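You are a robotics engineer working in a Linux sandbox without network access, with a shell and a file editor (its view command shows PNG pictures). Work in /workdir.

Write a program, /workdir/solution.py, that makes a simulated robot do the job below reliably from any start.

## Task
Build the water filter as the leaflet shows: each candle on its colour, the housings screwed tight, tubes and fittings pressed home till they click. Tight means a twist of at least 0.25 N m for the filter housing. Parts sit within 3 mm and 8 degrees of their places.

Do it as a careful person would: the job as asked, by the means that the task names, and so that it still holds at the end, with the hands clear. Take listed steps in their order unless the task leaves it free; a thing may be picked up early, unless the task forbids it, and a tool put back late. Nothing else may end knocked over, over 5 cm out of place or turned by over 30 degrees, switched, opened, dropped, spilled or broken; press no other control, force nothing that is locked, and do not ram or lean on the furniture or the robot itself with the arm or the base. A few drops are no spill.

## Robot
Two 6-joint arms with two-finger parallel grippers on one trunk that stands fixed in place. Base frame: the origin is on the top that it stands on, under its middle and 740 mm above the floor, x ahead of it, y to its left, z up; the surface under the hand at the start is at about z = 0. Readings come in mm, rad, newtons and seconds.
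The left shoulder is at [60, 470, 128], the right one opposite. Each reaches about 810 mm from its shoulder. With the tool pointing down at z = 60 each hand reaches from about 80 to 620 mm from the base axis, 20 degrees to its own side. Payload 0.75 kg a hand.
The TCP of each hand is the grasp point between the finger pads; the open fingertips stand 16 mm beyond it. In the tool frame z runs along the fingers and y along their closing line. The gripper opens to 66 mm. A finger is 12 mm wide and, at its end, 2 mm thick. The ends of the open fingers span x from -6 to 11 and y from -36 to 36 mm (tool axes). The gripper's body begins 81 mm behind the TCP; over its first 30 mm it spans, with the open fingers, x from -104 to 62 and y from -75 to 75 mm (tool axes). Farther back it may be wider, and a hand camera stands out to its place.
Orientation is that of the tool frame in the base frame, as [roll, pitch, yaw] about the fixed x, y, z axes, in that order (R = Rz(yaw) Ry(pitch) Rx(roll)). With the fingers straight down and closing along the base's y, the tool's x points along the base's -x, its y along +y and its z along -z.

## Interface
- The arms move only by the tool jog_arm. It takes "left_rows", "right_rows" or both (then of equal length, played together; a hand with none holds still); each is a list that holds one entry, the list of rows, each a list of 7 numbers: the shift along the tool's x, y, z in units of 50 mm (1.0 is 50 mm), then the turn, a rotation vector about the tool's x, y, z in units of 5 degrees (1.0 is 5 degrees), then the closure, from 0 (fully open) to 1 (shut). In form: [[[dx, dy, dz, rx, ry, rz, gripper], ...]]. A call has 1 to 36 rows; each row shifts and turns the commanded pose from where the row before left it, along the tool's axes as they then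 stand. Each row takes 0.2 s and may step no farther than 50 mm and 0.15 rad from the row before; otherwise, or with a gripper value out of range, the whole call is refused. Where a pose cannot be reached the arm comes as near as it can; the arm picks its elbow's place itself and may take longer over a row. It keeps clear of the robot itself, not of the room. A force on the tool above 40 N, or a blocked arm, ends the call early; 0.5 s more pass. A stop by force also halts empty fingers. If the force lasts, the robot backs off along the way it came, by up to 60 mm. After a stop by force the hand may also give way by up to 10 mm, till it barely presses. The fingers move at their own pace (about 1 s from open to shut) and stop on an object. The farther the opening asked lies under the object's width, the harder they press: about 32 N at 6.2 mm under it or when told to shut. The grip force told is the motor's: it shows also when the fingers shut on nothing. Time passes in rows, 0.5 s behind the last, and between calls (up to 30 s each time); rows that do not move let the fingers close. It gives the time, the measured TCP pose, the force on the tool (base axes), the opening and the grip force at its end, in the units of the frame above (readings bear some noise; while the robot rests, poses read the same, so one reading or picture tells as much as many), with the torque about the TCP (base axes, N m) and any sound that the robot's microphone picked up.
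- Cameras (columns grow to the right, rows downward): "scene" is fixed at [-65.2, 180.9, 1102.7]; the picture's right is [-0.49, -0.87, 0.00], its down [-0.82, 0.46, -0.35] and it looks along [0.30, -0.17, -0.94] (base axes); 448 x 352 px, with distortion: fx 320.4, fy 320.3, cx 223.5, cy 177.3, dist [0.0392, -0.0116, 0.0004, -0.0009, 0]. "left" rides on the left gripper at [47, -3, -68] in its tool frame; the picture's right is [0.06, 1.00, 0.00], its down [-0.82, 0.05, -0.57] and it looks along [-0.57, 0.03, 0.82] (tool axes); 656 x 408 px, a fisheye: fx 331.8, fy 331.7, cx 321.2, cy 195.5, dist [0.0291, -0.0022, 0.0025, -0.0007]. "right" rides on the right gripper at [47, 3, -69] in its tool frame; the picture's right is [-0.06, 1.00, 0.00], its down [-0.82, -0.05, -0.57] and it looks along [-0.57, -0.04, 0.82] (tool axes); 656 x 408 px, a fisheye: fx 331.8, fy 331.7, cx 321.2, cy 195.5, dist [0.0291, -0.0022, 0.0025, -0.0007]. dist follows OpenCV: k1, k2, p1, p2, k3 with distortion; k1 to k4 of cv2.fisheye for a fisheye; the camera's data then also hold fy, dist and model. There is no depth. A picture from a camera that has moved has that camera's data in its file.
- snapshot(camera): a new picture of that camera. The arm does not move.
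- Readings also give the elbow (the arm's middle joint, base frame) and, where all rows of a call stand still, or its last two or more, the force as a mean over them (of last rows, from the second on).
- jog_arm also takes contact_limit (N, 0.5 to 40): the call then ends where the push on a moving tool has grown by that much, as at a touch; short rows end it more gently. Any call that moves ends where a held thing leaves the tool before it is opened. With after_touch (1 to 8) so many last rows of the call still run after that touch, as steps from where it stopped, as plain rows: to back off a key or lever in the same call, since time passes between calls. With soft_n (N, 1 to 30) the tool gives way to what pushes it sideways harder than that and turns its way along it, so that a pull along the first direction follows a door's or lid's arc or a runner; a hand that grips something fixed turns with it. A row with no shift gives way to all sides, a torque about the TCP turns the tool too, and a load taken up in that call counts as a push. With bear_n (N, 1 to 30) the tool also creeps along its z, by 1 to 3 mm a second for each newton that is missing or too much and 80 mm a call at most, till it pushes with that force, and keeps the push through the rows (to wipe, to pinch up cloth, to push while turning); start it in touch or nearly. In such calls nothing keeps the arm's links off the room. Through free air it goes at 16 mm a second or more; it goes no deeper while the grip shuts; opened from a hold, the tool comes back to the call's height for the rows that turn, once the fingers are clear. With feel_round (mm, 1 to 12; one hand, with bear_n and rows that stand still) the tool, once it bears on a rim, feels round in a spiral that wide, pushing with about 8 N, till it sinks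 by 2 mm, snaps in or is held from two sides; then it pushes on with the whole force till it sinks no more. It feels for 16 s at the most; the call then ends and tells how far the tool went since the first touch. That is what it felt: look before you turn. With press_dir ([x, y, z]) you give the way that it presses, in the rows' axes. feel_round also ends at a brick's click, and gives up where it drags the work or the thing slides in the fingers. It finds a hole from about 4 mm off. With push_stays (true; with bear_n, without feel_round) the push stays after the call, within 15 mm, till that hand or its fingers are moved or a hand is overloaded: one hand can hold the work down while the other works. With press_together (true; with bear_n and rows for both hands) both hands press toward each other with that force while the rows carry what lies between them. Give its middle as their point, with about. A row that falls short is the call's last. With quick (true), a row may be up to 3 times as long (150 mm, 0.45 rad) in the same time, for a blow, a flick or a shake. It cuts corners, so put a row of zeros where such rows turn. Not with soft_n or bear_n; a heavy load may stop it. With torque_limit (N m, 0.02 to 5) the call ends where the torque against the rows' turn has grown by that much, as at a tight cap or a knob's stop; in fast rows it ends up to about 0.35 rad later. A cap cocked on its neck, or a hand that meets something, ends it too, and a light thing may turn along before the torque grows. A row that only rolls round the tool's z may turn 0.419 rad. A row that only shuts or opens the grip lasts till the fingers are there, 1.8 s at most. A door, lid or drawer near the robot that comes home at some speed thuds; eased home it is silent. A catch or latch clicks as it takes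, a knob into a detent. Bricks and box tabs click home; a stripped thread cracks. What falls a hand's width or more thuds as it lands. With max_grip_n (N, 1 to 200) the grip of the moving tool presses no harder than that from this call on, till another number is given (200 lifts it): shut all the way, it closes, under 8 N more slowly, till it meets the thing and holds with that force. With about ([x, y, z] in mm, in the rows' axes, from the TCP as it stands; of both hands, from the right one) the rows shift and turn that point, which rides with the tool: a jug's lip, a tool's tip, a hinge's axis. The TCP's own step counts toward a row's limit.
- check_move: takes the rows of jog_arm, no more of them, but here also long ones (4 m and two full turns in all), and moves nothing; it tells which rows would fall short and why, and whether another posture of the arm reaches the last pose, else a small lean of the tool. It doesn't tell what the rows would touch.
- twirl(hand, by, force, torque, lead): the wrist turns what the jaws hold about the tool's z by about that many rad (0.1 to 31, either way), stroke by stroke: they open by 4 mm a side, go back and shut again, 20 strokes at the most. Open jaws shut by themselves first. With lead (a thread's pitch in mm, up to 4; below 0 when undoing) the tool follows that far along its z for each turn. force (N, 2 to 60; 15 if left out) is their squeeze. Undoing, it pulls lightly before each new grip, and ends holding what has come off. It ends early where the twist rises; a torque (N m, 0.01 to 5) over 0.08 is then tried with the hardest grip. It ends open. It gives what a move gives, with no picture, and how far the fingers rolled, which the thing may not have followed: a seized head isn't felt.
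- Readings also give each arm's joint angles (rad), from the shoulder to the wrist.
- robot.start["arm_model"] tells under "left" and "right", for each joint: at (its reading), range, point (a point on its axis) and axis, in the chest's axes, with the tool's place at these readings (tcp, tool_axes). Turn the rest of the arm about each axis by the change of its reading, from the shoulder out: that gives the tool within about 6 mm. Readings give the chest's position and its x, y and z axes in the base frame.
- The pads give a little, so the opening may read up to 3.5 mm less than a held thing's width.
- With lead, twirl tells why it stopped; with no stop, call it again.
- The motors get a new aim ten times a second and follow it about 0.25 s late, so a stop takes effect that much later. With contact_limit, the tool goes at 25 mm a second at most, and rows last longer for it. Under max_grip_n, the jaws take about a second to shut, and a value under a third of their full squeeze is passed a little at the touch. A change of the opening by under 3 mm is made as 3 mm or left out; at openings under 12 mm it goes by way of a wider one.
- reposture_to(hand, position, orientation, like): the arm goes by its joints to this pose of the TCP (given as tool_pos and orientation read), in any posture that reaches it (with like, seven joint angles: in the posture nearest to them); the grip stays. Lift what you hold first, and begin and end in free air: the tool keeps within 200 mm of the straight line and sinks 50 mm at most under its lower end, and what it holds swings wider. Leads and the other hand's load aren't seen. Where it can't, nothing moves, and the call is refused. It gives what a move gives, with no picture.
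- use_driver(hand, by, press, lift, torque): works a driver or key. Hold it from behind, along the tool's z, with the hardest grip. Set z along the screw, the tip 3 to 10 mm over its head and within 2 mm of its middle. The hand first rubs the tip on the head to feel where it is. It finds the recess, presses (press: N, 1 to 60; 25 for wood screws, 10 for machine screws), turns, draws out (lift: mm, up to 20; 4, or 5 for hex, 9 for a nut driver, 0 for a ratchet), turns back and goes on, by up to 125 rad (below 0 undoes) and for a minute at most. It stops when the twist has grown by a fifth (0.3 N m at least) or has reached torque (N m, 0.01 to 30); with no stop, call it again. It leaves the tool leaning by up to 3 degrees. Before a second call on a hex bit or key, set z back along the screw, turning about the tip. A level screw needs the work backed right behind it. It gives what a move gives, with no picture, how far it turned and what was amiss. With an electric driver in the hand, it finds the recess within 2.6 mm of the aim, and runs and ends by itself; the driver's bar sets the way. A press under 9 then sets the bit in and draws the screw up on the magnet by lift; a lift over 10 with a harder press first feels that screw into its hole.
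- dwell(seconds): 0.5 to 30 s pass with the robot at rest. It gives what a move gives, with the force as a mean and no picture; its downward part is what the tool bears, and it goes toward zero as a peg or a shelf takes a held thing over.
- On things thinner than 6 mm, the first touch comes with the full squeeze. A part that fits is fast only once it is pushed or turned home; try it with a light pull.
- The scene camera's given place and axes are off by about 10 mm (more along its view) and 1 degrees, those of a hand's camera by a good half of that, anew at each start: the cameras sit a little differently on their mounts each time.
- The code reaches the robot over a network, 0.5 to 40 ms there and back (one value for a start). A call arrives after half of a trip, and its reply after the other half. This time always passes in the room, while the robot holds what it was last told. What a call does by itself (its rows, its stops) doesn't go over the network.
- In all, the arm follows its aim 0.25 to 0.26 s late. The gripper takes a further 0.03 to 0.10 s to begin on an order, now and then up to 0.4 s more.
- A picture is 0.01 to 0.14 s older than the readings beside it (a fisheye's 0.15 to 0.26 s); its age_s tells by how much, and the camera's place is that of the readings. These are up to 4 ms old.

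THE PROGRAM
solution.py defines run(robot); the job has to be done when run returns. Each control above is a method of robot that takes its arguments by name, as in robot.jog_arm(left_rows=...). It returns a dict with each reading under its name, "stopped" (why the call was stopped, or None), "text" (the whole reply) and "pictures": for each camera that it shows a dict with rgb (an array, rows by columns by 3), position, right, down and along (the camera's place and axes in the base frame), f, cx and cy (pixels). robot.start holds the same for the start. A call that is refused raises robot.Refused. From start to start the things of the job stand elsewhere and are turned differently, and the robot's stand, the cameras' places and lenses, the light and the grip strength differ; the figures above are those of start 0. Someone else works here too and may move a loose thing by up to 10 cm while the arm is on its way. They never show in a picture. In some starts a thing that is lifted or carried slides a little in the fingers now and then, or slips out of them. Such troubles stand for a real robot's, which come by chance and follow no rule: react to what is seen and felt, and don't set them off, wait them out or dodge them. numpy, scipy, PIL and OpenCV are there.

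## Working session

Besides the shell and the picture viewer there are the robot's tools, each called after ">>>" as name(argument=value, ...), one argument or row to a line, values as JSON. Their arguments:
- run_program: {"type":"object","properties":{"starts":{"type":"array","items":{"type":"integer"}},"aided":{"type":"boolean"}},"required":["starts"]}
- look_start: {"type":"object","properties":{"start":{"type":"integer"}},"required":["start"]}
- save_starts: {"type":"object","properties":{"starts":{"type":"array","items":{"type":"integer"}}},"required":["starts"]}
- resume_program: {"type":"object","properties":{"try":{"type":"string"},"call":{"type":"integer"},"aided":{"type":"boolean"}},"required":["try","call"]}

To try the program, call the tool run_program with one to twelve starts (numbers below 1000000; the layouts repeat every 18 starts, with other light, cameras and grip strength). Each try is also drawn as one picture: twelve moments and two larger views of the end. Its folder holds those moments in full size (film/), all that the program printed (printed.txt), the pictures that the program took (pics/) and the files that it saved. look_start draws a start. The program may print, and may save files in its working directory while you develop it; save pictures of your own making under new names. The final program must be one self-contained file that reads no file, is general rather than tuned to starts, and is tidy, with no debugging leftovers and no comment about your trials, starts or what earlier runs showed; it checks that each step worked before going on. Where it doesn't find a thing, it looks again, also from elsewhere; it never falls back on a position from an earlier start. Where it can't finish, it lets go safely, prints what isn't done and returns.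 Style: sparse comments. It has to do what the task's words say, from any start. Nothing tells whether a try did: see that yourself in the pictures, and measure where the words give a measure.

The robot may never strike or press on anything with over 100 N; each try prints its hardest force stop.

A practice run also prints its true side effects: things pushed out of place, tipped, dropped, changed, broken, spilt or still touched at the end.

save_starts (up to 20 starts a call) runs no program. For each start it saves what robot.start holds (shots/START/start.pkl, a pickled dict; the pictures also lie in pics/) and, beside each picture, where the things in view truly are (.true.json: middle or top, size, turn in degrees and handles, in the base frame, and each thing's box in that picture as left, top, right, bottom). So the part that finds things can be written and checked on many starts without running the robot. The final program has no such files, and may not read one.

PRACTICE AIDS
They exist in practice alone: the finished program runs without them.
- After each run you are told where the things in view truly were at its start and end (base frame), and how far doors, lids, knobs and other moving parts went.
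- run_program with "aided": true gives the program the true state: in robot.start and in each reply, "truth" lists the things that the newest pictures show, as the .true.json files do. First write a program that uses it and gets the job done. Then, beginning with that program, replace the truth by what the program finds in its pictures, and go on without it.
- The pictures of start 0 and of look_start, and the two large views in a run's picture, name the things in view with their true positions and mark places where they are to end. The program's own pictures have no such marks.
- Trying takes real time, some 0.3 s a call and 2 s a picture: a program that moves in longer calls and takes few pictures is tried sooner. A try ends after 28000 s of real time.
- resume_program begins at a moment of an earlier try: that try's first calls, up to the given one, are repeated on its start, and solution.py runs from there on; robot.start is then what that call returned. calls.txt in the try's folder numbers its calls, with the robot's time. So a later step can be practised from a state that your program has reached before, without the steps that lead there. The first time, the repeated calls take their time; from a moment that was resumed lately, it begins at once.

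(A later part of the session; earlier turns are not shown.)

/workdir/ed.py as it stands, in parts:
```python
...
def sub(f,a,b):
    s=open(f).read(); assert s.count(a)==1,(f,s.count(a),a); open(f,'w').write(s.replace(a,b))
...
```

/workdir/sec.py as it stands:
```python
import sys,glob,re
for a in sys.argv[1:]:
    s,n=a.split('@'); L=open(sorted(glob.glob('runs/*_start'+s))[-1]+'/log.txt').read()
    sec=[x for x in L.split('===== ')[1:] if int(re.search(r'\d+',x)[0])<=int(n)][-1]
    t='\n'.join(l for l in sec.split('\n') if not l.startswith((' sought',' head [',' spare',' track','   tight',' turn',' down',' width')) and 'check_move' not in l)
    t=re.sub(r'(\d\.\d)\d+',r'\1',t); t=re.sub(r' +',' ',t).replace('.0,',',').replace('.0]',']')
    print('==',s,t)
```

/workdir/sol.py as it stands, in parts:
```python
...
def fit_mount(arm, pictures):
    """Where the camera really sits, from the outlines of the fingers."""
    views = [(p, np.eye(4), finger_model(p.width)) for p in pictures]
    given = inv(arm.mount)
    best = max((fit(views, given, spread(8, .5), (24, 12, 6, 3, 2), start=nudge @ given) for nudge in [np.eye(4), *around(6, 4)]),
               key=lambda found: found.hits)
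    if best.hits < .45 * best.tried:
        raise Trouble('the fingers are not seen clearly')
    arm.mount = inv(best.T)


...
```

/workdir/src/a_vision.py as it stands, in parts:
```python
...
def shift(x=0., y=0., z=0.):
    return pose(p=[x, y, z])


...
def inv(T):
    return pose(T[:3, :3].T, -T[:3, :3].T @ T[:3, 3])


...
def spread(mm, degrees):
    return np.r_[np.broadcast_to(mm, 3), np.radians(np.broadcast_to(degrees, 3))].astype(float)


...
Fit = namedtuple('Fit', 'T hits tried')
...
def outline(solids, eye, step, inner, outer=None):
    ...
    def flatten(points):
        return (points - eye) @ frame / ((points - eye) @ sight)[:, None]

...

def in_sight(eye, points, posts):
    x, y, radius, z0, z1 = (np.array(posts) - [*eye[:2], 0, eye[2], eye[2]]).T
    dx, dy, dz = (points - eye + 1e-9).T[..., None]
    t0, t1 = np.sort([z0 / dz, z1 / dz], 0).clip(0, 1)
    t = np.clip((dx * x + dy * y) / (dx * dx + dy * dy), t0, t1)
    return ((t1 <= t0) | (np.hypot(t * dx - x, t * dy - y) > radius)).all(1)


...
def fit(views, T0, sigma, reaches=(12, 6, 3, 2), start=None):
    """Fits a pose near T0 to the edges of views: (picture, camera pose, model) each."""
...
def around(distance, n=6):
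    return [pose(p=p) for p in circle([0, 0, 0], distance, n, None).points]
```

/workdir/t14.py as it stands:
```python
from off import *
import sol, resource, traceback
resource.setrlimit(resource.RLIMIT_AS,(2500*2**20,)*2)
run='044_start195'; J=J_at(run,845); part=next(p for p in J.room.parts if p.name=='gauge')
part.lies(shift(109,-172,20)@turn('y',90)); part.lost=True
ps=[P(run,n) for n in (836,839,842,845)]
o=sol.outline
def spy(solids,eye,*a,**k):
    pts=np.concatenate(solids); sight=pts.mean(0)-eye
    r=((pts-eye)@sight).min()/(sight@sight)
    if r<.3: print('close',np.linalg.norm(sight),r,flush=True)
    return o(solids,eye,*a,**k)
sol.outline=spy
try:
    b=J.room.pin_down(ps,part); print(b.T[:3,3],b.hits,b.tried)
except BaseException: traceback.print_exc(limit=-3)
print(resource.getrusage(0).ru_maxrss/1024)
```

View /workdir/v/a.png

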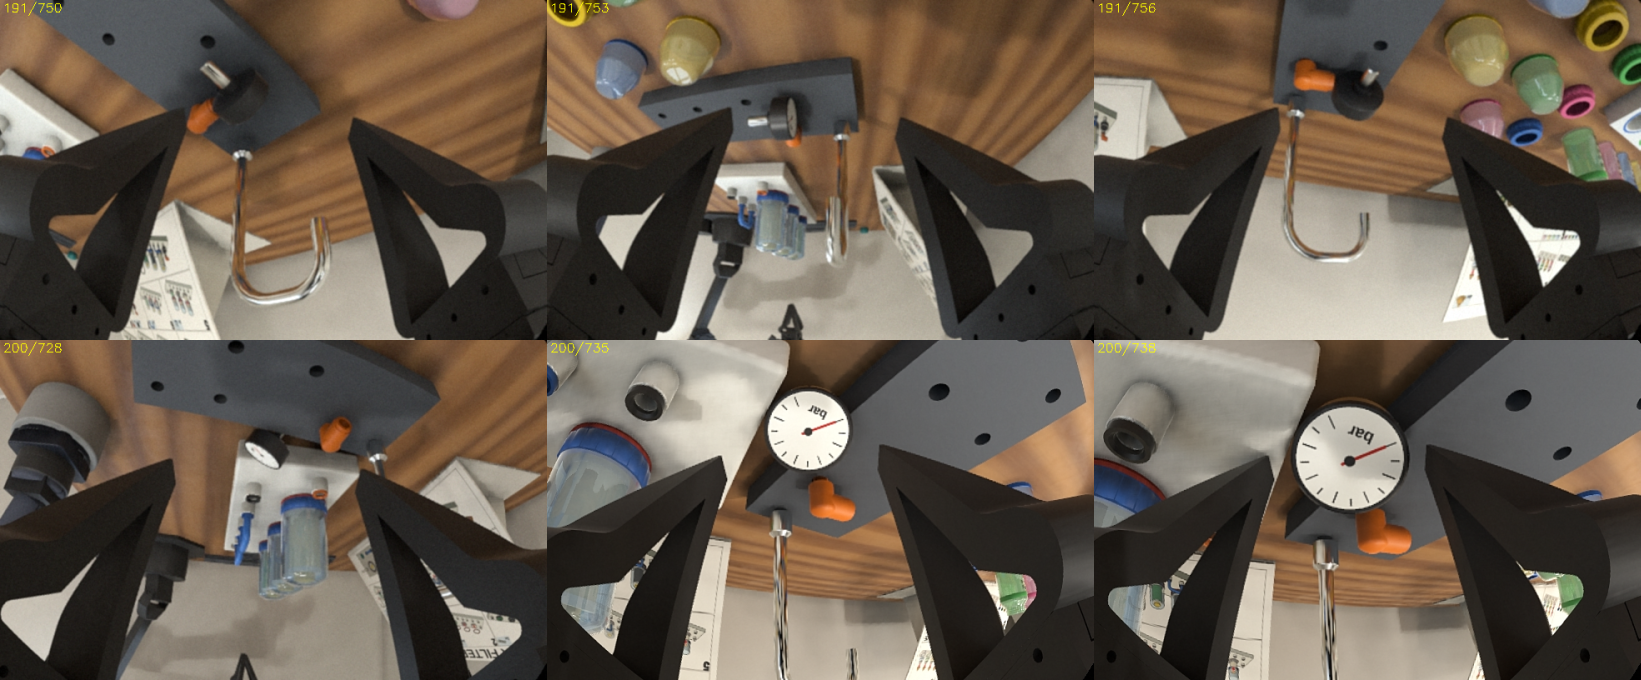

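```bash
cd /workdir && python3 sec.py 201@1040 | cut -c1-170 | grep -v "^ *#" | head -60; sed -n 1,236p src/e_room.py
```

```text
== 201 knob 1040 1494.0
 plan right 6 lean 25 from [ 0.1 -0.4 -0.9] to [ 0.3 -0.1 -0.9] 26
 at [1.2 0.0 0.2 0.2 0.0 0.1] [0.9 0.4 3.7]
 tight way -2.7 1052
 FORCED DROP knob 1054 [ 329.9 -316.0 178.2]
 TROUBLE 1057 dropped
 lies 1071 [ 349.9 -348.9 14.3] 89.9 0.8 317 410 
 relay? 263.4 68.5
 plan right 69 lean 130 from [-0.2 0.6 -0.7] to [-0.1 -0.6 -0.7] 26
 at [-0.1 0.5 -0.6 -0.2 0.1 0.3] [ 1.9 -1.6 2.9]
 lay 1081 [ 406.9 -386.9 13.5 ] 90.0
 hand 1084 [-0.0 -0.1 0.3 -0.0 3.8 0.2] 47 52
 lies 1101 [ 400.7 -402.8 12.9] 89.9 -0.5 294 391 
 plan right 17 lean 45 from [-0.2 -0.6 -0.7] to [ 0.6 -0.1 -0.7] 26
 at [ 0.0 -0.2 -0.2 -0.0 0.2 0.3 ] [2.4 2.7 1. ]
 tight way -3.5 1114
 rolled 1119 [-2.8 -0.2 6.0 -2.1 -4.1 -1.9] 42 64 not 31
 hand 1119 [-2.8 -0.2 6.0 -2.1 -4.1 -1.9] 42 64
 over 1120 [-0.0 0.4 12.7 0.1 0.0 0] 
 in [-0.7 1.4 11.0 -0.0 0.0 0] [-8. -2.4 18.9]
 felt [-7.0 -2.7 6.2 -0.2 -1.2 -0.2] [-3.2 -5. 6.9]
 rolled 1124 [-0.1 -0.0 -3.4 -0.6 -8.3 -2.2] 32 60 not 31
 hand 1124 [-0.6 -0.1 -4.6 0.0 -3.6 0] 31 59
 seen [-8.7 -2.7 10.5 -0.4 -4.9 -0.2] 
 rolled 1128 [ 1.2 -0.4 0.2 -2.3 -6.2 -2] 34 61 not 31
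 hand 1128 [ 0.3 -0.0 0.1 0.0 -1.9 -0] 31 60
 over 1130 [ 0.3 0.4 13.5 -0.1 0.5 0.2] 
 in [ 1.8 0.2 11.5 -0.1 -0.7 -0.1] [-5.1 -6.3 23.3]
 felt [-5.2 -4.3 8.8 0.0 -1.4 -3.6] [-0.1 4.3 6.3]
 rolled 1134 [ 2.3 0.1 -5.2 -0.8 -7.9 -2.2] 34 57 not 30
 hand 1134 [-1.1 0.1 -2.1 -0.0 -3.9 0] 30 56
 seen [-4.8 -4.2 11.5 -0.2 -5.3 -3.6] 
 hand 1138 [ 0.6 0.1 -0.3 -0.0 -1.7 -0] 37 57
 over 1140 [ 0.9 0.4 13.1 -0.1 -0.0 -0] 
 in [ 2.4 0.9 11.8 0.0 -0.2 0.1] [-6.2 -2.1 17.6]
 felt [-3.0 5.4 8.4 -0.4 -0.1 1.4] [-0.7 2.3 8.5]
 rolled 1144 [ 3.4 -0.0 -7.8 -0.9 1.6 -3.6] 42 52 not 30
 hand 1144 [ 3.4 -0.0 -7.8 -0.9 1.6 -3.6] 42 52
 seen [-8.7 5.7 13.4 -1.3 1.5 5] 
 hand 1148 [-0.0 0.0 0.0 0.0 -0.1 -0] 33 51
 over 1155 [-0.9 1.3 13.5 -0.0 -0.2 0.5] 
 in [ 0.2 0.4 12.2 -0.0 -0.4 0] [-9.2 -6.6 28.6]
 felt [-1.5 5.2 11.9 -0.5 -0.0 -0.7] [-4.7 0. 8.3]
 rolled 1159 [-2.2 -0.1 0.3 -2.1 0.6 -1.1] 29 48 not 28
 hand 1159 [-2.7 -0.1 0.9 -0.0 -0.3 0. ] 28 49
 seen [ 0.5 5.9 12.5 -0.5 -0.4 -0.7] 
 rolled 1163 [-0.1 -0.2 0.1 -0.2 -0.2 -1] 26 50 not 26
 hand 1163 [ 0. -0.0 -0.0 -0.0 -0.0 -0] 26 49
 over 1168 [-0.8 -1.5 13.7 0.0 -0.1 -0.1 ] 
 in [ 0.6 0.9 12.1 0.4 -0.4 0.4] [-5.8 -1.9 17.6]
 felt [ 1.5 5.5 11.8 -0.1 -0.3 1.3] [-2.5 5.4 7.1]
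 hand 1172 [-0.1 0.0 -0.3 -0.0 -0.7 0] 31 49
 seen [ 0.8 4.1 12.2 -0.1 -1.1 1.5] 
 TROUBLE 1173 the knob does not go in
 tight way -9.7 1175
 hand 1179 [ 0.0 0.0 -0.1 -0.0 -0.1 0. ] 31 50
 over 1180 [-0.3 0.1 13.6 0.0 -0.0 0.1] 
 in [ 1.2 2.0 12.1 0.7 -0.4 -0.2] [-4.7 -1.7 20.5]
 felt [ 1.7 5.7 11.5 0.2 -0.3 0.7] [-2.7 5.6 4.3]
 rolled 1184 [-0.9 0.1 0.4 -1.9 -1.3 0.2] 27 51 not 26


# ---------------------------------------------------------------- the work place

def posts_at(T, posts):
    posts = np.array(posts, float)
    feet, tops = apply(T, posts[:, [0, 1, 3]]), apply(T, posts[:, [0, 1, 4]])
    return np.c_[(feet + tops)[:, :2] / 2, posts[:, 2], np.sort([feet[:, 2], tops[:, 2]], 0).T]


def post_gaps(points, posts):
    across = np.hypot(points[:, :1] - posts[:, 0], points[:, 1:2] - posts[:, 1]) - posts[:, 2]
    over = np.maximum(posts[:, 3] - points[:, 2:], points[:, 2:] - posts[:, 4])
    return (np.hypot(across.clip(0), over.clip(0)) + np.maximum(across, over).clip(None, 0)).min(1)


class Part:
    def __init__(self, name):
        self.name, self.sort, self.kind = name, name.split()[-1], KINDS[name]
        self.T = self.hold = self.width = self.source = self.place = None
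        self.moved = self.lost = self.fallen = self.fitted = self.done = False
        self.slide, self.model, self.tried = np.eye(4), None, []
        self.relays = self.shoves = self.mishaps = 0

    def posts(self, T=None):
        return posts_at(self.T if T is None else T, self.kind.posts)

    def points(self, levels=2):
        return np.concatenate([circle([x, y, z], r, 8 if r > 10 else 3, None).points
                               for x, y, r, *ends in self.kind.posts for z in np.linspace(*ends, levels)])

    def middle(self, T):
        return pose(p=apply(T, self.points()).mean(0))

    def lowest(self, T):
        posts = self.posts(T)
        return (posts[:, 3] - posts[:, 2] * np.sin(np.radians(tilt_of(T)))).min()

    def lies(self, T):
        """Notes where the part has come to lie; a round one is given the frame whose y axis is level."""
        if self.sort == 'candle' and tilt_of(T) > 100:
            T = T @ shift(z=75) @ turn('y', 180)
        if self.sort not in FLAT and tilt_of(T) > 8:
            T = upright(T[:3, 3], np.degrees(np.arctan2(T[1, 2], T[0, 2]))) @ turn('y', tilt_of(T))
        self.T, self.lost, self.fallen = T, False, True
        self.model = FALLEN[self.name].model if tilt_of(T) > 20 else None

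    def see_turn(self, picture):
        if self.sort == 'gauge' and self.model is None:
            self.T = read_dial(picture, self.T)


def block(xs, ys, zs):
    return np.array(np.meshgrid(*(np.linspace(a, b, int(abs(b - a) / 22) + 2) for a, b in (xs, ys, zs)))).reshape(3, -1).T


BODY = np.concatenate([block((-20, 20), (-77, 77), (-75, -105)), block((-38, 30), (-17, 17), (-87, -135)),
                       block((45, 62), (-10, 10), (-68, -97)), block((-30, 30), (-30, 30), (-160, -225))[::2],
                       apply(shift(-98, 0, -95) @ turn('y', 27), block((0, 40), (-26, 26), (0, -34)))])


def hand_points(width):
    points = []
    for z in (15, 5, -8, -22, -38, -55, -72):
        back, front = np.interp(z, (-72, -55, 15), (-20, -28, -1.2)), np.interp(z, (-72, -55, -38, 15), (20, 30, 20, 8.7))
        faces = np.interp(z, (-55, 15), (6.5, 0)), np.interp(z, (-55, -38, 15), (28, 25, 2))
        points += [(x, side * (width / 2 + y), z) for x in np.linspace(back, front, 3) for y in faces for side in (-1, 1)]
    return np.r_[points, BODY]


CELL, CLUTTER, ROUND = 4, 22., range(-180, 180, 15)
CELLS = np.stack(np.meshgrid(np.arange(-40, 720, CELL), np.arange(-720, 400, CELL), 0., indexing='ij'), -1)[:, :, 0]


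def cells_under(points):
    return tuple(np.clip(np.round((points - CELLS[0, 0])[:, :2] / CELL), 0, np.subtract(CELLS.shape[:2], 1)).astype(int).T)


class Room:
    """What is known of the things on the table."""

    def __init__(self, arms):
        self.parts = [Part(name) for name, kind in KINDS.items() for _ in range(kind.count)]
        self.fixed = [(0, 0, 55, 0, 100), (0, 0, 28, 0, 600)] + [(*arm.points[0, :2], 60, 0, 150) for arm in arms]
        self.wall = self.leaflet = self.head = None
        self.rack_yaw = self.tray_yaw = 0.
        self.head_lost = False
        self.ground = np.full(CELLS.shape[:2], PLATE)
        for arm in arms:
            arm.elbow_room = partial(self.elbow_room, arm)

    def standing(self, without):
        return [part for part in self.parts if part.T is not None and part.hold is None and not part.lost and part is not without]

    def posts(self, without=None):
        return np.concatenate([self.fixed, posts_at(self.head, HEAD_POSTS), *(part.posts() for part in self.standing(without))])

    def screens(self, without=None):
        """The fitted parts, as posts that hide what lies behind them."""
        return [post + ([0, 0, -2.5, 0, -11] if part.name == 'housing' else [0, 0, 1, 0, 0])
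                for part in self.parts if part.fitted and part.name != 'ring' and part is not without for post in part.posts()]

    def assembly(self, eye):
        """The edges of the head and of the housings that are tight on it."""
        housings = [placed(bowl_model, part.place) for part in self.parts if part.done and part.name == 'housing']
        return head_model(eye) + [edge for model in housings for edge in model(eye)]

    def move_head(self, T):
        T = upright(T[:3, 3] * [1, 1, 0], yaw_of(T))
        for part in self.parts:
            if part.fitted:
                part.T = T @ inv(self.head) @ part.T
        self.head = T

    def gaps(self, points, posts):
        gaps = post_gaps(points, posts)
        if self.wall is not None:
            gaps = np.minimum(gaps, 4 - apply(inv(self.wall), points)[:, 0])
        if self.leaflet is not None:
            x, y, z = apply(inv(self.leaflet[0] @ turn('y', 26)), points).T
            gaps = np.minimum(gaps, np.max([-x, np.abs(y) - self.leaflet[1], z - 295], 0))
        return gaps

    def on_plate(self, points, margin=0.):
        x, y, _ = apply(inv(self.head), points).T
        return (np.abs(x + 25.3) < 65 + margin) & (np.abs(y) < 170 + margin)

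    def map_ground(self, pictures, colour='wood'):
        """Notes where the table is bare, or shows only this colour."""
        cells, seen, bare = CELLS.reshape(-1, 3), False, False
        for picture in pictures:
            local = apply(inv(picture.camera), CELLS)
            colours, shown = picture.sample(picture.project(local)), picture.shows(local.reshape(-1, 3)).reshape(self.ground.shape)
            seen, bare = seen | shown, bare | shown & (np.maximum(tint(colours, 'wood'), tint(colours, colour)) > .3)
        bare = cv2.medianBlur(np.uint8(bare), 5) > 0
        self.ground[seen] = np.where(bare, 0, CLUTTER)[seen]
        self.ground.flat[self.on_plate(cells) | (self.gaps(cells, np.array(self.fixed)) < 0)] = PLATE

    def bare_spots(self):
        """Some spots of bare table, each with the room round it."""
        vacant = post_gaps(CELLS.reshape(-1, 3) + 20 * UP, self.posts()).reshape(self.ground.shape) > 0
        room = CELL * cv2.distanceTransform(np.uint8(vacant & (self.ground == 0)), cv2.DIST_L2, 3)
        room = np.minimum(room, 50 + room / 10) - np.abs(CELLS - np.clip(CELLS, (100, -480, 0), (450, 150, 0))).sum(2)
        for _ in range(7):
            spot = CELLS.reshape(-1, 3)[room.argmax()]
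            yield spot, room.max()
            room[np.linalg.norm(CELLS - spot, axis=2) < 80] = -np.inf

    def free_ways(self, part):
        """The level shifts that a fallen part can make without running into anything."""
        points, posts, solid = apply(part.T, part.points(6)), self.posts(part), np.uint8(self.ground > part.lowest(part.T) + 10)
        cv2.fillConvexPoly(solid, cv2.convexHull(np.int32(cells_under(points)[::-1]).T.copy()), 0)
        depth, distances = CELL * cv2.distanceTransform(solid, cv2.DIST_L2, 3), np.arange(0, 121, 10)
        for heading in ROUND:
            ways = np.outer(distances, turn('z', heading)[:3, 0])
            jams = np.array([max(depth[cells_under(points + way)].max() - 5, -self.gaps(points + way, posts).min(), 0) for way in ways])
            yield from ways[np.maximum.accumulate(jams - distances / 10) < jams[0] + 2][2::2]

    def spare(self, T, hand, posts, low=False):
        """The least room that the hand has at T, less a margin that grows toward the wrist. Low poses go by the mapped ground."""
        points, ground = apply(T, hand), np.where(hand[:, 2] < -45, 35, -np.inf)
        if low:
            ground = self.ground[cells_under(points)] - 3
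            ground = np.where(hand[:, 2] < 0, ground, np.where(ground > points[:, 2] + 7, points[:, 2] + .5, -np.inf))
        return (np.minimum(self.gaps(points, posts), points[:, 2] - ground) - np.interp(hand[:, 2], (-90, 15), (8, 1.5))).min()

    def elbow_room(self, arm, q):
        return (self.gaps(arm.bones(q), np.array(self.fixed[:2])) - np.repeat([20, 45], [2, 5])).min()

    def update(self, picture):
        """Takes over the places of the loose parts that a picture shows, and returns these parts."""
        picture, sightings, seen = picture.behind(self.screens()), [], []
        loose = [part for part in self.parts if not (part.fitted or part.fallen) and part.hold is None and part.kind.mark]
        for name, kind in {part.name: part.kind for part in loose}.items():
            for T in candidates(picture, kind):
                found = refine(picture, kind.model, T, spread((8, 8, 2), (.5, .5, 10)), (6, 3, 2), kind.nudges, .8)
                whole = sum(len(edge.points) for edge in kind.model(apply(inv(found.T), picture.camera[:3, 3])))
                if found.hits > .55 * whole and apart(found.T, picture.camera) < 340:
                    sightings.append((found.hits / whole, name, found.T))
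        sightings.sort(key=lambda s: -s[0])
        sightings = [s for k, s in enumerate(sightings)
                     if all(apart(s[2], t[2]) > (44 if s[1] == t[1] == 'tube' else 24) for t in sightings[:k])]
        for limit in (30, 150):
            for sighting in list(sightings):
                distances = {part: 35 if part.T is None else apart(part.T, sighting[2]) for part in loose
                             if part.name == sighting[1] and part not in seen}
                part = min(distances, key=distances.get, default=None)
                if part and distances[part] < limit:
                    part.T = sighting[2]
                    seen.append(part)
                    sightings = [s for s in sightings if s is not sighting]
        rings = [part.T for part in seen if part.name == 'ring']
        if len(rings) > 1:
            self.rack_yaw = np.degrees(np.arctan2(*(rings[0] - rings[1])[1::-1, 3]))
        for T in rings:
            T[:] = upright(T[:3, 3], self.rack_yaw)
        self.read_tray(picture, seen)
        return seen

    def confirm(self, picture, part):
        """Whether a part that was let go of is still about where it was left."""
        model = spout_model if part.name == 'spout' else part.kind.model
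        nudges = [turn('z', yaw) for yaw in (8, -8, 16, -16, 24, -24)] + around(5)
        found = refine(picture.behind(self.screens(part)), model, part.T, spread((5, 5, 2), (2, 2, 10)), (8, 5, 3, 2), nudges, .6)
        log(' confirm', picture.n, dg(inv(part.T) @ found.T), found.hits, found.tried)
        if found.hits > max(.55 * found.tried, 25):
            part.T = found.T
            return True
        return False

    def blinds(self, part):
        """All that is known to stand about, as posts that may hide a part."""
        others = [other.posts() + [0, 0, 1.5, 0, 0] for other in self.standing(part)]
        return np.concatenate([self.fixed, posts_at(self.head, PLATE_POSTS), *others])

    def may_lie(self, part, spot):
        ours = spot[1] < 230 or part.sort in IN_TRAY
        return ours and self.gaps(spot[None], np.array(self.fixed))[0] > -10

    def spout_candidates(self, picture):
        """Poses in which the spout, flat or propped up, covers those thin bright streaks that nothing known explains."""
        colours, seen, spots = picture.behind(np.add(self.screens(), [0, 0, 7, 0, 0])).plan_view(PLATE, 270)
        spots, eye, middle, guesses = spots.reshape(-1, 3), picture.camera[:3, 3], shift(0, -20, -80), []
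        ground = eye + (spots - eye) * eye[2] / (eye[2] - PLATE)
        plain = (self.on_plate(spots, 9) == self.on_plate(spots, -9)) & (self.gaps(ground, np.array(self.fixed)) > 10)
        streaks = (cv2.morphologyEx(colours.min(2), cv2.MORPH_TOPHAT, np.ones((6, 6))) > .1) & (colours.min(2) > .33)
        streaks = (cv2.dilate(np.float32(streaks), np.ones((3, 3))) - .45) * (seen & plain.reshape(seen.shape))
        for level, yaw, face in product((6, 28, 50), range(0, 360, 4), (90, -90)):
            T, shape, scale = turn('z', yaw) @ turn('y', face), np.zeros((121, 121)), np.clip((eye[2] - level) / (eye[2] - PLATE), .8, 2)
            shape[tuple(np.round(apply(T @ middle, SPOUT)[:, 1::-1] / 2 / scale + 60).astype(int).T)] = 1
            score = cv2.filter2D(streaks, -1, shape / shape.sum(), borderType=cv2.BORDER_CONSTANT)
            guesses.append((score.max(), pose(p=eye + scale * (spots[score.argmax()] - eye)) @ T))
        poses = [T for score, T in sorted(guesses, key=lambda guess: -guess[0])[:40] if score > .3]
        poses = [T for k, T in enumerate(poses) if all(np.abs(apply((T - U) @ middle, SPOUT)).max() > 25 for U in poses[:k])]
        return [T @ turn('y', tilt) @ turn('z', roll) @ middle for T in poses[:3] for tilt, roll in ((0, 0), *product((15, -15), repeat=2))]
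```

```bash
cd /workdir && cat ed.py && cat > e2.py <<'EOF'
from ed import *
sub(D,'''    given = inv(arm.mount)
    best = max((fit(views, given, spread(8, .5), (24, 12, 6, 3, 2), start=nudge @ given) for nudge in [np.eye(4), *around(6, 4)]),
               key=lambda found: found.hits)
''','''    given, best = inv(arm.mount), Fit(None, 0, 1)
    for depth, nudge in product((0, 12, -12), [np.eye(4), *around(6), *around(12, 12), *around(18, 12)]):
        found = fit(views, given, spread(8, .5), (24, 12, 6, 3, 2), start=nudge @ shift(z=depth) @ given)
        best = found if found.hits > best.hits else best
        if best.hits > .85 * best.tried:
            break
''')
sub(A,'''        return (points - eye) @ frame / ((points - eye) @ sight)[:, None]''','''        return (points - eye) @ frame / np.maximum((points - eye) @ sight, .2 * sight @ sight)[:, None]''')
sub(A,'''def in_sight(eye, points, posts):
''','''def in_sight(eye, points, posts):
    if len(points) > 2000:
        return np.concatenate([in_sight(eye, half, posts) for half in np.array_split(points, 2)])
''')
EOF
python3 e2.py && python3 build.py exp.py && time python3 t14.py; sed -n 1,30p src/a_vision.py; cat src/c_arm.py
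```

```text
A,B,C,D,R,F=['/workdir/src/'+n for n in ('a_vision.py','b_kit.py','c_arm.py','d_calib.py','e_room.py','f_job.py')]
def sub(f,a,b):
    s=open(f).read(); assert s.count(a)==1,(f,s.count(a),a); open(f,'w').write(s.replace(a,b))
def between(f,a,z,b):
    s=open(f).read(); assert s.count(a)==1,(f,s.count(a),a); i=s.index(a); j=s.index(z,i+len(a)) if z else len(s); open(f,'w').write(s[:i]+b+s[j:])
[ 124.49 -158.99   19.85] 357 558
146.890625
"""Builds the three-stage water filter in the order of its leaflet."""
from collections import namedtuple
from contextlib import suppress
from copy import copy
from functools import partial
from itertools import product

import cv2
import numpy as np
from scipy.optimize import least_squares
from scipy.spatial.transform import Rotation

UP = np.array([0., 0., 1.])


class Trouble(Exception):
    pass


# ---------------------------------------------------------------- geometry

def pose(R=None, p=None):
    T = np.eye(4)
    if R is not None:
        T[:3, :3] = R
    if p is not None:
        T[:3, 3] = p
    return T




# ---------------------------------------------------------------- the arms

JOINTS = [0, 1, 3, 4, 5, 6]
OPEN = 66.
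PLAY = np.array([4.5, 7.5, 7.3, 2.4, .8, 3.6]) / 1000
STIFFNESS = np.array([320., 320., 320., 55., 55., 55.]) * 1000


def hand_at(p, yaw=0., lean=0., bank=0.):
    """Fingers down; lean swings them ahead about their closing line, bank swings them sideways."""
    return upright(p, yaw) @ turn('x', bank) @ turn('y', -lean) @ DOWN


class Arm:
    def __init__(self, robot, side):
        self.robot, self.side = robot, side
        start = robot.start
        model = start['arm_model'][side]
        self.axes = unit(np.array(model['axis'], float)[JOINTS])
        self.points = np.array(model['point'], float)[JOINTS] + start['chest position']
        self.zero = np.array(model['at'])[JOINTS]
        self.limits = np.array(model['range'])[JOINTS]
        self.home = pose(Rotation.from_matrix(np.array(model['tool_axes']).T).as_matrix(),
                         np.add(model['tcp'], start['chest position']))
        self.offsets, self.base, self.slack = np.zeros(6), np.zeros(3), np.zeros(6)
        self.heard, self.stops, self.cast, self.elbow_room = '', 0, None, None
        self.read(start)
        self.closure = 1 - min(self.width / OPEN, 1.)
        shot = start['pictures'][side]
        axes = Rotation.from_matrix(np.array([shot['right'], shot['down'], shot['along']]).T).as_matrix()
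        self.mount = inv(self.tool) @ pose(axes, shot['position'])

    def links(self, q):
        T, axes, points = np.eye(4), [], []
        for axis, point, angle in zip(self.axes, self.points, q - self.zero):
            axes.append(T[:3, :3] @ axis)
            points.append(apply(T, point))
            R = rot(axis * angle)
            T = T @ pose(R, point - R @ point)
        return T @ self.home, np.array(axes), np.array(points)

    def chain(self, q):
        T, axes, points = self.links(q)
        return T, np.c_[np.cross(axes, T[:3, 3] - points), axes].T

    def bones(self, q):
        """Both ends of the crook of the upper arm, and points along the forearm."""
        _, axes, points = self.links(q)
        crook = points[1] + .98 * rot(-.2 * axes[1]) @ (points[2] - points[1])
        return np.r_[[crook - 38 * axes[1], crook + 38 * axes[1]], np.linspace(points[2], points[4], 5)]

    def solve(self, T, q):
        for _ in range(40):
            now, J = self.chain(q)
            miss = np.r_[T[:3, 3] - now[:3, 3], 200 * rotvec(T[:3, :3] @ now[:3, :3].T)]
            if np.abs(miss).max() < .005:
                return q
            J[3:] *= 200
            step = np.linalg.solve(J.T @ J + 4 * np.eye(6), J.T @ miss)
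            q = q + step * min(1., .5 / np.abs(step).max())
        return None

    def true_pose(self, q):
        return pose(p=self.base) @ self.chain(q + self.offsets)[0]

    def joints_for(self, T):
        """Joint readings that put the fingers at T, elbow up and wrist unflipped; None if there are none."""
        T = pose(p=-self.base) @ T
        wrist = T[:3, 3] - 200 * T[:3, 2] - self.points[1]
        heading = np.arctan2(wrist[1], wrist[0])
        sign = self.axes[0, 2]
        twist = (heading - np.arctan2(-T[0, 1], T[1, 1]) + np.pi) % (2 * np.pi) - np.pi
        q = self.solve(T, np.array([sign * heading, 0, 1.6, 0, 1.4, sign * twist]))
        if q is None:
            return None
        q = q - self.offsets
        inside = (q > self.limits[:, 0] + .04).all() and (q < self.limits[:, 1] - .04).all()
        return q if inside and q[2] > .4 and q[4] > .3 and abs(q[3]) < 1.45 and self.elbow_room(q) > -7 else None

    def read(self, reply):
        self.reply = reply
        told = pose(Rotation.from_euler('xyz', reply[self.side + '_orientation']).as_matrix(), reply[self.side + '_tool_pos'])
        coarse = np.array(reply[self.side + '_joint angles'])[JOINTS]
        q = self.solve(told, coarse)
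        self.q = coarse if q is None or np.abs(q - coarse).max() > .01 else q
        self.width = reply[self.side + '_gripper_width']
        self.force, self.torque = np.array(reply[self.side + '_force']), np.array(reply[self.side + '_torque'])
        self.listen(reply)

    def listen(self, reply):
        """Gathers sounds; a fitting that pops out again has not clicked home."""
        self.heard = (self.heard + (reply.get('heard') or '')).split('pop')[-1]

    @property
    def tool(self):
        return self.true_pose(self.q)

    def jog(self, rows, **options):
        for k in range(0, len(rows), 36):
            self.read(self.robot.jog_arm(**{self.side + '_rows': [rows[k:k + 36]]}, **options))
            if self.reply['stopped']:
                self.stops += not options
                break
        return self.reply

    def still(self, n):
        return [[0., 0., 0., 0., 0., 0., self.closure]] * n

    def rows(self, A, B, stride):
        way, spin = B[:3, 3] - A[:3, 3], rotvec(A[:3, :3].T @ B[:3, :3])
        n = max(1, int(np.ceil(max(np.linalg.norm(way) / stride, np.linalg.norm(spin) / .14))))
        return [[*map(float, (A[:3, :3] @ rot(spin * k / n)).T @ way / n / 50), *map(float, np.degrees(spin) / n / 5), self.closure]
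                for k in range(n)]

    def drive(self, goals, stride, wait=0, **options):
        """Runs through joint goals in straight lines, taking up the play that friction leaves in each joint."""
        before, aim = self.q, self.chain(self.q + self.slack)[0]
        q, slack, rows = self.q, self.slack, []
        for goal in goals:
            (A, _), (B, J) = self.chain(q), self.chain(goal)
            ending = np.linalg.lstsq(J, np.r_[B[:3, 3] - A[:3, 3], rotvec(B[:3, :3] @ A[:3, :3].T)], rcond=None)[0]
            moves = np.abs(ending) > 4e-4
            slack = np.where(moves, np.sign(ending) * np.maximum(PLAY, np.sign(ending) * slack), slack)
            target = self.chain(goal + slack)[0]
            rows += self.rows(aim, target, stride)
            q, aim = goal, target
        self.jog(rows + self.still(wait), **options)
        ran = np.abs(self.q - before) > .002
        left = np.clip(q + slack - self.q, -1.6 * PLAY, 1.6 * PLAY)
        self.slack = np.where(ran & moves, np.sign(ending) * PLAY, left)
        if self.reply['stopped']:
            self.slack = np.zeros(6)
        return self.reply['stopped']

    def move(self, *path, stride=40., wait=0, **options):
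        goals = [self.joints_for(T) for T in path]
        if any(goal is None for goal in goals):
            raise Trouble('a pose is out of reach')
        return self.drive(goals, stride, wait, **options)

    def reach(self, *path, **options):
        if self.move(*path, **options):
            raise Trouble('the %s arm was stopped' % self.side)

    def unbend(self, T):
        """Takes a nearly straight arm to T by its joints; on a straight path its elbow could fold the wrong way."""
        if self.q[2] < .6:
            angles = Rotation.from_matrix(T[:3, :3]).as_euler('xyz')
            with suppress(self.robot.Refused):
                self.read(self.robot.reposture_to(hand=self.side, position=T[:3, 3].tolist(), orientation=angles.tolist(),
                                                  like=np.insert(self.joints_for(T), 2, 0).tolist()))

    def back_off(self, distance):
        """Draws back along the fingers, as far as the arm can."""
        way = (self.tool @ shift(z=-share * distance) for share in (1, .8, .6, .4, .2))
        self.move(next((T for T in way if self.joints_for(T) is not None), self.tool), stride=10)

    def push(self, rows, **options):
        self.jog(self.still(rows), **options)
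        self.slack = np.zeros(6)

    def bear(self, force, point):
        """Winds the soft joints up so that a point of the tool pushes with this force alone."""
        T, J = self.chain(self.q)
        wanted = np.r_[force + self.force, np.cross(T[:3, :3] @ point, force) + 1000 * self.torque]
        self.jog(self.rows(T, self.chain(self.q + J.T @ wanted / STIFFNESS)[0], 3.))
        self.slack = np.zeros(6)

    def may_go(self, T):
        """Whether the robot lets the hand come down to T, which it may refuse beside its own plinth."""
        inward = (self.points[1] - T[:3, 3]) * [1, 1, 0]
        if np.linalg.norm(inward) > 230:
            return True
        T = pose(p=3 * unit(inward) - 2 * UP) @ T
        goals = [self.joints_for(goal) for goal in (shift(z=200 - T[2, 3]) @ T, T @ shift(z=-50), T)]
        if any(q is None for q in goals):
            return False
        poses = [self.chain(q)[0] for q in (*np.linspace(self.q, goals[0], 4), *goals[1:])]
        rows = [[*map(float, to_vec(inv(a) @ b) / spread(50, 5)), .4] for a, b in zip(poses, poses[1:])]
        return 'fall short' not in self.robot.check_move(**{self.side + '_rows': [rows]})['text']

    def settle(self, T, tip=(0, 0, 15), within=.5, height=1., tries=8):
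        """Brings a point of the tool to where pose T puts it; small errors are left to the finer wrist joints."""
        tip = np.asarray(tip, float)
        for k in range(tries):
            now = self.tool
            miss = np.r_[apply(T, tip) - apply(now, tip), rotvec(T[:3, :3] @ now[:3, :3].T)]
            if np.hypot(*miss[:2]) < within and abs(miss[2]) < height and np.linalg.norm(miss[3:]) < .02:
                return True
            J = self.chain(self.q + self.offsets)[1]
            J[:3] += np.cross(J[3:].T, now[:3, :3] @ tip).T
            weight = np.array([1, 1, .6 * within / height, 30, 30, 30])
            J, miss = J * weight[:, None], miss * weight
            best = None
            for used in ([3, 4], [3, 4, 5], [0, 3, 4, 5], [1, 3, 4, 5], [2, 3, 4, 5], [1, 2, 3, 4, 5], [0, 1, 2, 3, 4, 5]):
                step = np.zeros(6)
                step[used] = np.linalg.lstsq(J[:, used], miss, rcond=None)[0]
                cost = np.sum((J @ step - miss) ** 2) + np.sum((J[:, used] * .0008) ** 2)
                if best is None or cost < best[0]:
                    best = cost, step
            if self.drive([self.q + min(.7 if k > 1 else 1, .12 / np.abs(best[1]).max()) * best[1]], 10.) or self.force[2] > 22:
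                return False
        return False

    def grip(self, width, **options):
        self.closure = float(np.clip(1 - width / OPEN, 0, 1))
        self.jog(self.still(2), **options)
        return self.width

    def look(self, masked=True):
        self.jog(self.still(1))
        reply = self.robot.snapshot(camera=self.side)
        self.listen(reply)
        picture = Picture(reply['pictures'][self.side], self.tool, self.mount, self.width, self.cast)
        picture.q = self.q
        if masked:
            picture.mask_fingers()
        return picture
real	0m17.920s
user	0m18.833s
sys	0m0.122s
```

>>> save_starts(
  starts=[1000,1001,1002,1003,1004,1005,1006,1007,1008,1009,1010,1011,1012,1013,1014,1015,1016,1017,1018,1019],
)

```text
shots/1000: start.pkl, pics/000_scene.true.json, pics/000_right.true.json, pics/000_left.true.json
shots/1001: start.pkl, pics/000_scene.true.json, pics/000_right.true.json, pics/000_left.true.json
shots/1002: start.pkl, pics/000_scene.true.json, pics/000_right.true.json, pics/000_left.true.json
shots/1003: start.pkl, pics/000_scene.true.json, pics/000_right.true.json, pics/000_left.true.json
shots/1004: start.pkl, pics/000_scene.true.json, pics/000_right.true.json, pics/000_left.true.json
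shots/1005: start.pkl, pics/000_scene.true.json, pics/000_right.true.json, pics/000_left.true.json
shots/1006: start.pkl, pics/000_scene.true.json, pics/000_right.true.json, pics/000_left.true.json
shots/1007: start.pkl, pics/000_scene.true.json, pics/000_right.true.json, pics/000_left.true.json
shots/1008: start.pkl, pics/000_scene.true.json, pics/000_right.true.json, pics/000_left.true.json
shots/1009: start.pkl, pics/000_scene.true.json, pics/000_right.true.json, pics/000_left.true.json
shots/1010: start.pkl, pics/000_scene.true.json, pics/000_right.true.json, pics/000_left.true.json
shots/1011: start.pkl, pics/000_scene.true.json, pics/000_right.true.json, pics/000_left.true.json
shots/1012: start.pkl, pics/000_scene.true.json, pics/000_right.true.json, pics/000_left.true.json
shots/1013: start.pkl, pics/000_scene.true.json, pics/000_right.true.json, pics/000_left.true.json
shots/1014: start.pkl, pics/000_scene.true.json, pics/000_right.true.json, pics/000_left.true.json
shots/1015: start.pkl, pics/000_scene.true.json, pics/000_right.true.json, pics/000_left.true.json
shots/1016: start.pkl, pics/000_scene.true.json, pics/000_right.true.json, pics/000_left.true.json
shots/1017: start.pkl, pics/000_scene.true.json, pics/000_right.true.json, pics/000_left.true.json
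shots/1018: start.pkl, pics/000_scene.true.json, pics/000_right.true.json, pics/000_left.true.json
shots/1019: start.pkl, pics/000_scene.true.json, pics/000_right.true.json, pics/000_left.true.json
```

>>> save_starts(
  starts=[1020,1021,1022,1023,1024,1025,1026,1027,1028,1029,1030,1031,1032,1033,1034,1035,1036,1037,1038,1039],
)

```text
shots/1020: start.pkl, pics/000_scene.true.json, pics/000_right.true.json, pics/000_left.true.json
shots/1021: start.pkl, pics/000_scene.true.json, pics/000_right.true.json, pics/000_left.true.json
shots/1022: start.pkl, pics/000_scene.true.json, pics/000_right.true.json, pics/000_left.true.json
shots/1023: start.pkl, pics/000_scene.true.json, pics/000_right.true.json, pics/000_left.true.json
shots/1024: start.pkl, pics/000_scene.true.json, pics/000_right.true.json, pics/000_left.true.json
shots/1025: start.pkl, pics/000_scene.true.json, pics/000_right.true.json, pics/000_left.true.json
shots/1026: start.pkl, pics/000_scene.true.json, pics/000_right.true.json, pics/000_left.true.json
shots/1027: start.pkl, pics/000_scene.true.json, pics/000_right.true.json, pics/000_left.true.json
shots/1028: start.pkl, pics/000_scene.true.json, pics/000_right.true.json, pics/000_left.true.json
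shots/1029: start.pkl, pics/000_scene.true.json, pics/000_right.true.json, pics/000_left.true.json
shots/1030: start.pkl, pics/000_scene.true.json, pics/000_right.true.json, pics/000_left.true.json
shots/1031: start.pkl, pics/000_scene.true.json, pics/000_right.true.json, pics/000_left.true.json
shots/1032: start.pkl, pics/000_scene.true.json, pics/000_right.true.json, pics/000_left.true.json
shots/1033: start.pkl, pics/000_scene.true.json, pics/000_right.true.json, pics/000_left.true.json
shots/1034: start.pkl, pics/000_scene.true.json, pics/000_right.true.json, pics/000_left.true.json
shots/1035: start.pkl, pics/000_scene.true.json, pics/000_right.true.json, pics/000_left.true.json
shots/1036: start.pkl, pics/000_scene.true.json, pics/000_right.true.json, pics/000_left.true.json
shots/1037: start.pkl, pics/000_scene.true.json, pics/000_right.true.json, pics/000_left.true.json
shots/1038: start.pkl, pics/000_scene.true.json, pics/000_right.true.json, pics/000_left.true.json
shots/1039: start.pkl, pics/000_scene.true.json, pics/000_right.true.json, pics/000_left.true.json
```

>>> save_starts(
  starts=[1040,1041,1042,1043,1044,1045,1046,1047,1048,1049,1050,1051,1052,1053,1054,1055,1056,1057,1058,1059],
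)

```text
shots/1040: start.pkl, pics/000_scene.true.json, pics/000_right.true.json, pics/000_left.true.json
shots/1041: start.pkl, pics/000_scene.true.json, pics/000_right.true.json, pics/000_left.true.json
shots/1042: start.pkl, pics/000_scene.true.json, pics/000_right.true.json, pics/000_left.true.json
shots/1043: start.pkl, pics/000_scene.true.json, pics/000_right.true.json, pics/000_left.true.json
shots/1044: start.pkl, pics/000_scene.true.json, pics/000_right.true.json, pics/000_left.true.json
shots/1045: start.pkl, pics/000_scene.true.json, pics/000_right.true.json, pics/000_left.true.json
shots/1046: start.pkl, pics/000_scene.true.json, pics/000_right.true.json, pics/000_left.true.json
shots/1047: start.pkl, pics/000_scene.true.json, pics/000_right.true.json, pics/000_left.true.json
shots/1048: start.pkl, pics/000_scene.true.json, pics/000_right.true.json, pics/000_left.true.json
shots/1049: start.pkl, pics/000_scene.true.json, pics/000_right.true.json, pics/000_left.true.json
shots/1050: start.pkl, pics/000_scene.true.json, pics/000_right.true.json, pics/000_left.true.json
shots/1051: start.pkl, pics/000_scene.true.json, pics/000_right.true.json, pics/000_left.true.json
shots/1052: start.pkl, pics/000_scene.true.json, pics/000_right.true.json, pics/000_left.true.json
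shots/1053: start.pkl, pics/000_scene.true.json, pics/000_right.true.json, pics/000_left.true.json
shots/1054: start.pkl, pics/000_scene.true.json, pics/000_right.true.json, pics/000_left.true.json
shots/1055: start.pkl, pics/000_scene.true.json, pics/000_right.true.json, pics/000_left.true.json
shots/1056: start.pkl, pics/000_scene.true.json, pics/000_right.true.json, pics/000_left.true.json
shots/1057: start.pkl, pics/000_scene.true.json, pics/000_right.true.json, pics/000_left.true.json
shots/1058: start.pkl, pics/000_scene.true.json, pics/000_right.true.json, pics/000_left.true.json
shots/1059: start.pkl, pics/000_scene.true.json, pics/000_right.true.json, pics/000_left.true.json
```

>>> save_starts(
  starts=[1060,1061,1062,1063,1064,1065,1066,1067,1068,1069,1070,1071,1072,1073,1074,1075,1076,1077,1078,1079],
)

```text
shots/1060: start.pkl, pics/000_scene.true.json, pics/000_right.true.json, pics/000_left.true.json
shots/1061: start.pkl, pics/000_scene.true.json, pics/000_right.true.json, pics/000_left.true.json
shots/1062: start.pkl, pics/000_scene.true.json, pics/000_right.true.json, pics/000_left.true.json
shots/1063: start.pkl, pics/000_scene.true.json, pics/000_right.true.json, pics/000_left.true.json
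shots/1064: start.pkl, pics/000_scene.true.json, pics/000_right.true.json, pics/000_left.true.json
shots/1065: start.pkl, pics/000_scene.true.json, pics/000_right.true.json, pics/000_left.true.json
shots/1066: start.pkl, pics/000_scene.true.json, pics/000_right.true.json, pics/000_left.true.json
shots/1067: start.pkl, pics/000_scene.true.json, pics/000_right.true.json, pics/000_left.true.json
shots/1068: start.pkl, pics/000_scene.true.json, pics/000_right.true.json, pics/000_left.true.json
shots/1069: start.pkl, pics/000_scene.true.json, pics/000_right.true.json, pics/000_left.true.json
shots/1070: start.pkl, pics/000_scene.true.json, pics/000_right.true.json, pics/000_left.true.json
shots/1071: start.pkl, pics/000_scene.true.json, pics/000_right.true.json, pics/000_left.true.json
shots/1072: start.pkl, pics/000_scene.true.json, pics/000_right.true.json, pics/000_left.true.json
shots/1073: start.pkl, pics/000_scene.true.json, pics/000_right.true.json, pics/000_left.true.json
shots/1074: start.pkl, pics/000_scene.true.json, pics/000_right.true.json, pics/000_left.true.json
shots/1075: start.pkl, pics/000_scene.true.json, pics/000_right.true.json, pics/000_left.true.json
shots/1076: start.pkl, pics/000_scene.true.json, pics/000_right.true.json, pics/000_left.true.json
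shots/1077: start.pkl, pics/000_scene.true.json, pics/000_right.true.json, pics/000_left.true.json
shots/1078: start.pkl, pics/000_scene.true.json, pics/000_right.true.json, pics/000_left.true.json
shots/1079: start.pkl, pics/000_scene.true.json, pics/000_right.true.json, pics/000_left.true.json
```

>>> save_starts(
  starts=[1080,1081,1082,1083,1084,1085,1086,1087,1088,1089,1090,1091,1092,1093,1094,1095,1096,1097,1098,1099],
)

```text
shots/1080: start.pkl, pics/000_scene.true.json, pics/000_right.true.json, pics/000_left.true.json
shots/1081: start.pkl, pics/000_scene.true.json, pics/000_right.true.json, pics/000_left.true.json
shots/1082: start.pkl, pics/000_scene.true.json, pics/000_right.true.json, pics/000_left.true.json
shots/1083: start.pkl, pics/000_scene.true.json, pics/000_right.true.json, pics/000_left.true.json
shots/1084: start.pkl, pics/000_scene.true.json, pics/000_right.true.json, pics/000_left.true.json
shots/1085: start.pkl, pics/000_scene.true.json, pics/000_right.true.json, pics/000_left.true.json
shots/1086: start.pkl, pics/000_scene.true.json, pics/000_right.true.json, pics/000_left.true.json
shots/1087: start.pkl, pics/000_scene.true.json, pics/000_right.true.json, pics/000_left.true.json
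shots/1088: start.pkl, pics/000_scene.true.json, pics/000_right.true.json, pics/000_left.true.json
shots/1089: start.pkl, pics/000_scene.true.json, pics/000_right.true.json, pics/000_left.true.json
shots/1090: start.pkl, pics/000_scene.true.json, pics/000_right.true.json, pics/000_left.true.json
shots/1091: start.pkl, pics/000_scene.true.json, pics/000_right.true.json, pics/000_left.true.json
shots/1092: start.pkl, pics/000_scene.true.json, pics/000_right.true.json, pics/000_left.true.json
shots/1093: start.pkl, pics/000_scene.true.json, pics/000_right.true.json, pics/000_left.true.json
shots/1094: start.pkl, pics/000_scene.true.json, pics/000_right.true.json, pics/000_left.true.json
shots/1095: start.pkl, pics/000_scene.true.json, pics/000_right.true.json, pics/000_left.true.json
shots/1096: start.pkl, pics/000_scene.true.json, pics/000_right.true.json, pics/000_left.true.json
shots/1097: start.pkl, pics/000_scene.true.json, pics/000_right.true.json, pics/000_left.true.json
shots/1098: start.pkl, pics/000_scene.true.json, pics/000_right.true.json, pics/000_left.true.json
shots/1099: start.pkl, pics/000_scene.true.json, pics/000_right.true.json, pics/000_left.true.json
```

>>> save_starts(
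  starts=[1100,1101,1102,1103,1104,1105,1106,1107,1108,1109,1110,1111,1112,1113,1114,1115,1116,1117,1118,1119],
)

```text
shots/1100: start.pkl, pics/000_scene.true.json, pics/000_right.true.json, pics/000_left.true.json
shots/1101: start.pkl, pics/000_scene.true.json, pics/000_right.true.json, pics/000_left.true.json
shots/1102: start.pkl, pics/000_scene.true.json, pics/000_right.true.json, pics/000_left.true.json
shots/1103: start.pkl, pics/000_scene.true.json, pics/000_right.true.json, pics/000_left.true.json
shots/1104: start.pkl, pics/000_scene.true.json, pics/000_right.true.json, pics/000_left.true.json
shots/1105: start.pkl, pics/000_scene.true.json, pics/000_right.true.json, pics/000_left.true.json
shots/1106: start.pkl, pics/000_scene.true.json, pics/000_right.true.json, pics/000_left.true.json
shots/1107: start.pkl, pics/000_scene.true.json, pics/000_right.true.json, pics/000_left.true.json
shots/1108: start.pkl, pics/000_scene.true.json, pics/000_right.true.json, pics/000_left.true.json
shots/1109: start.pkl, pics/000_scene.true.json, pics/000_right.true.json, pics/000_left.true.json
shots/1110: start.pkl, pics/000_scene.true.json, pics/000_right.true.json, pics/000_left.true.json
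shots/1111: start.pkl, pics/000_scene.true.json, pics/000_right.true.json, pics/000_left.true.json
shots/1112: start.pkl, pics/000_scene.true.json, pics/000_right.true.json, pics/000_left.true.json
shots/1113: start.pkl, pics/000_scene.true.json, pics/000_right.true.json, pics/000_left.true.json
shots/1114: start.pkl, pics/000_scene.true.json, pics/000_right.true.json, pics/000_left.true.json
shots/1115: start.pkl, pics/000_scene.true.json, pics/000_right.true.json, pics/000_left.true.json
shots/1116: start.pkl, pics/000_scene.true.json, pics/000_right.true.json, pics/000_left.true.json
shots/1117: start.pkl, pics/000_scene.true.json, pics/000_right.true.json, pics/000_left.true.json
shots/1118: start.pkl, pics/000_scene.true.json, pics/000_right.true.json, pics/000_left.true.json
shots/1119: start.pkl, pics/000_scene.true.json, pics/000_right.true.json, pics/000_left.true.json
```

>>> save_starts(
  starts=[1120,1121,1122,1123,1124,1125,1126,1127,1128,1129,1130,1131,1132,1133,1134,1135,1136,1137,1138,1139],
)

```text
shots/1120: start.pkl, pics/000_scene.true.json, pics/000_right.true.json, pics/000_left.true.json
shots/1121: start.pkl, pics/000_scene.true.json, pics/000_right.true.json, pics/000_left.true.json
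shots/1122: start.pkl, pics/000_scene.true.json, pics/000_right.true.json, pics/000_left.true.json
shots/1123: start.pkl, pics/000_scene.true.json, pics/000_right.true.json, pics/000_left.true.json
shots/1124: start.pkl, pics/000_scene.true.json, pics/000_right.true.json, pics/000_left.true.json
shots/1125: start.pkl, pics/000_scene.true.json, pics/000_right.true.json, pics/000_left.true.json
shots/1126: start.pkl, pics/000_scene.true.json, pics/000_right.true.json, pics/000_left.true.json
shots/1127: start.pkl, pics/000_scene.true.json, pics/000_right.true.json, pics/000_left.true.json
shots/1128: start.pkl, pics/000_scene.true.json, pics/000_right.true.json, pics/000_left.true.json
shots/1129: start.pkl, pics/000_scene.true.json, pics/000_right.true.json, pics/000_left.true.json
shots/1130: start.pkl, pics/000_scene.true.json, pics/000_right.true.json, pics/000_left.true.json
shots/1131: start.pkl, pics/000_scene.true.json, pics/000_right.true.json, pics/000_left.true.json
shots/1132: start.pkl, pics/000_scene.true.json, pics/000_right.true.json, pics/000_left.true.json
shots/1133: start.pkl, pics/000_scene.true.json, pics/000_right.true.json, pics/000_left.true.json
shots/1134: start.pkl, pics/000_scene.true.json, pics/000_right.true.json, pics/000_left.true.json
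shots/1135: start.pkl, pics/000_scene.true.json, pics/000_right.true.json, pics/000_left.true.json
shots/1136: start.pkl, pics/000_scene.true.json, pics/000_right.true.json, pics/000_left.true.json
shots/1137: start.pkl, pics/000_scene.true.json, pics/000_right.true.json, pics/000_left.true.json
shots/1138: start.pkl, pics/000_scene.true.json, pics/000_right.true.json, pics/000_left.true.json
shots/1139: start.pkl, pics/000_scene.true.json, pics/000_right.true.json, pics/000_left.true.json
```

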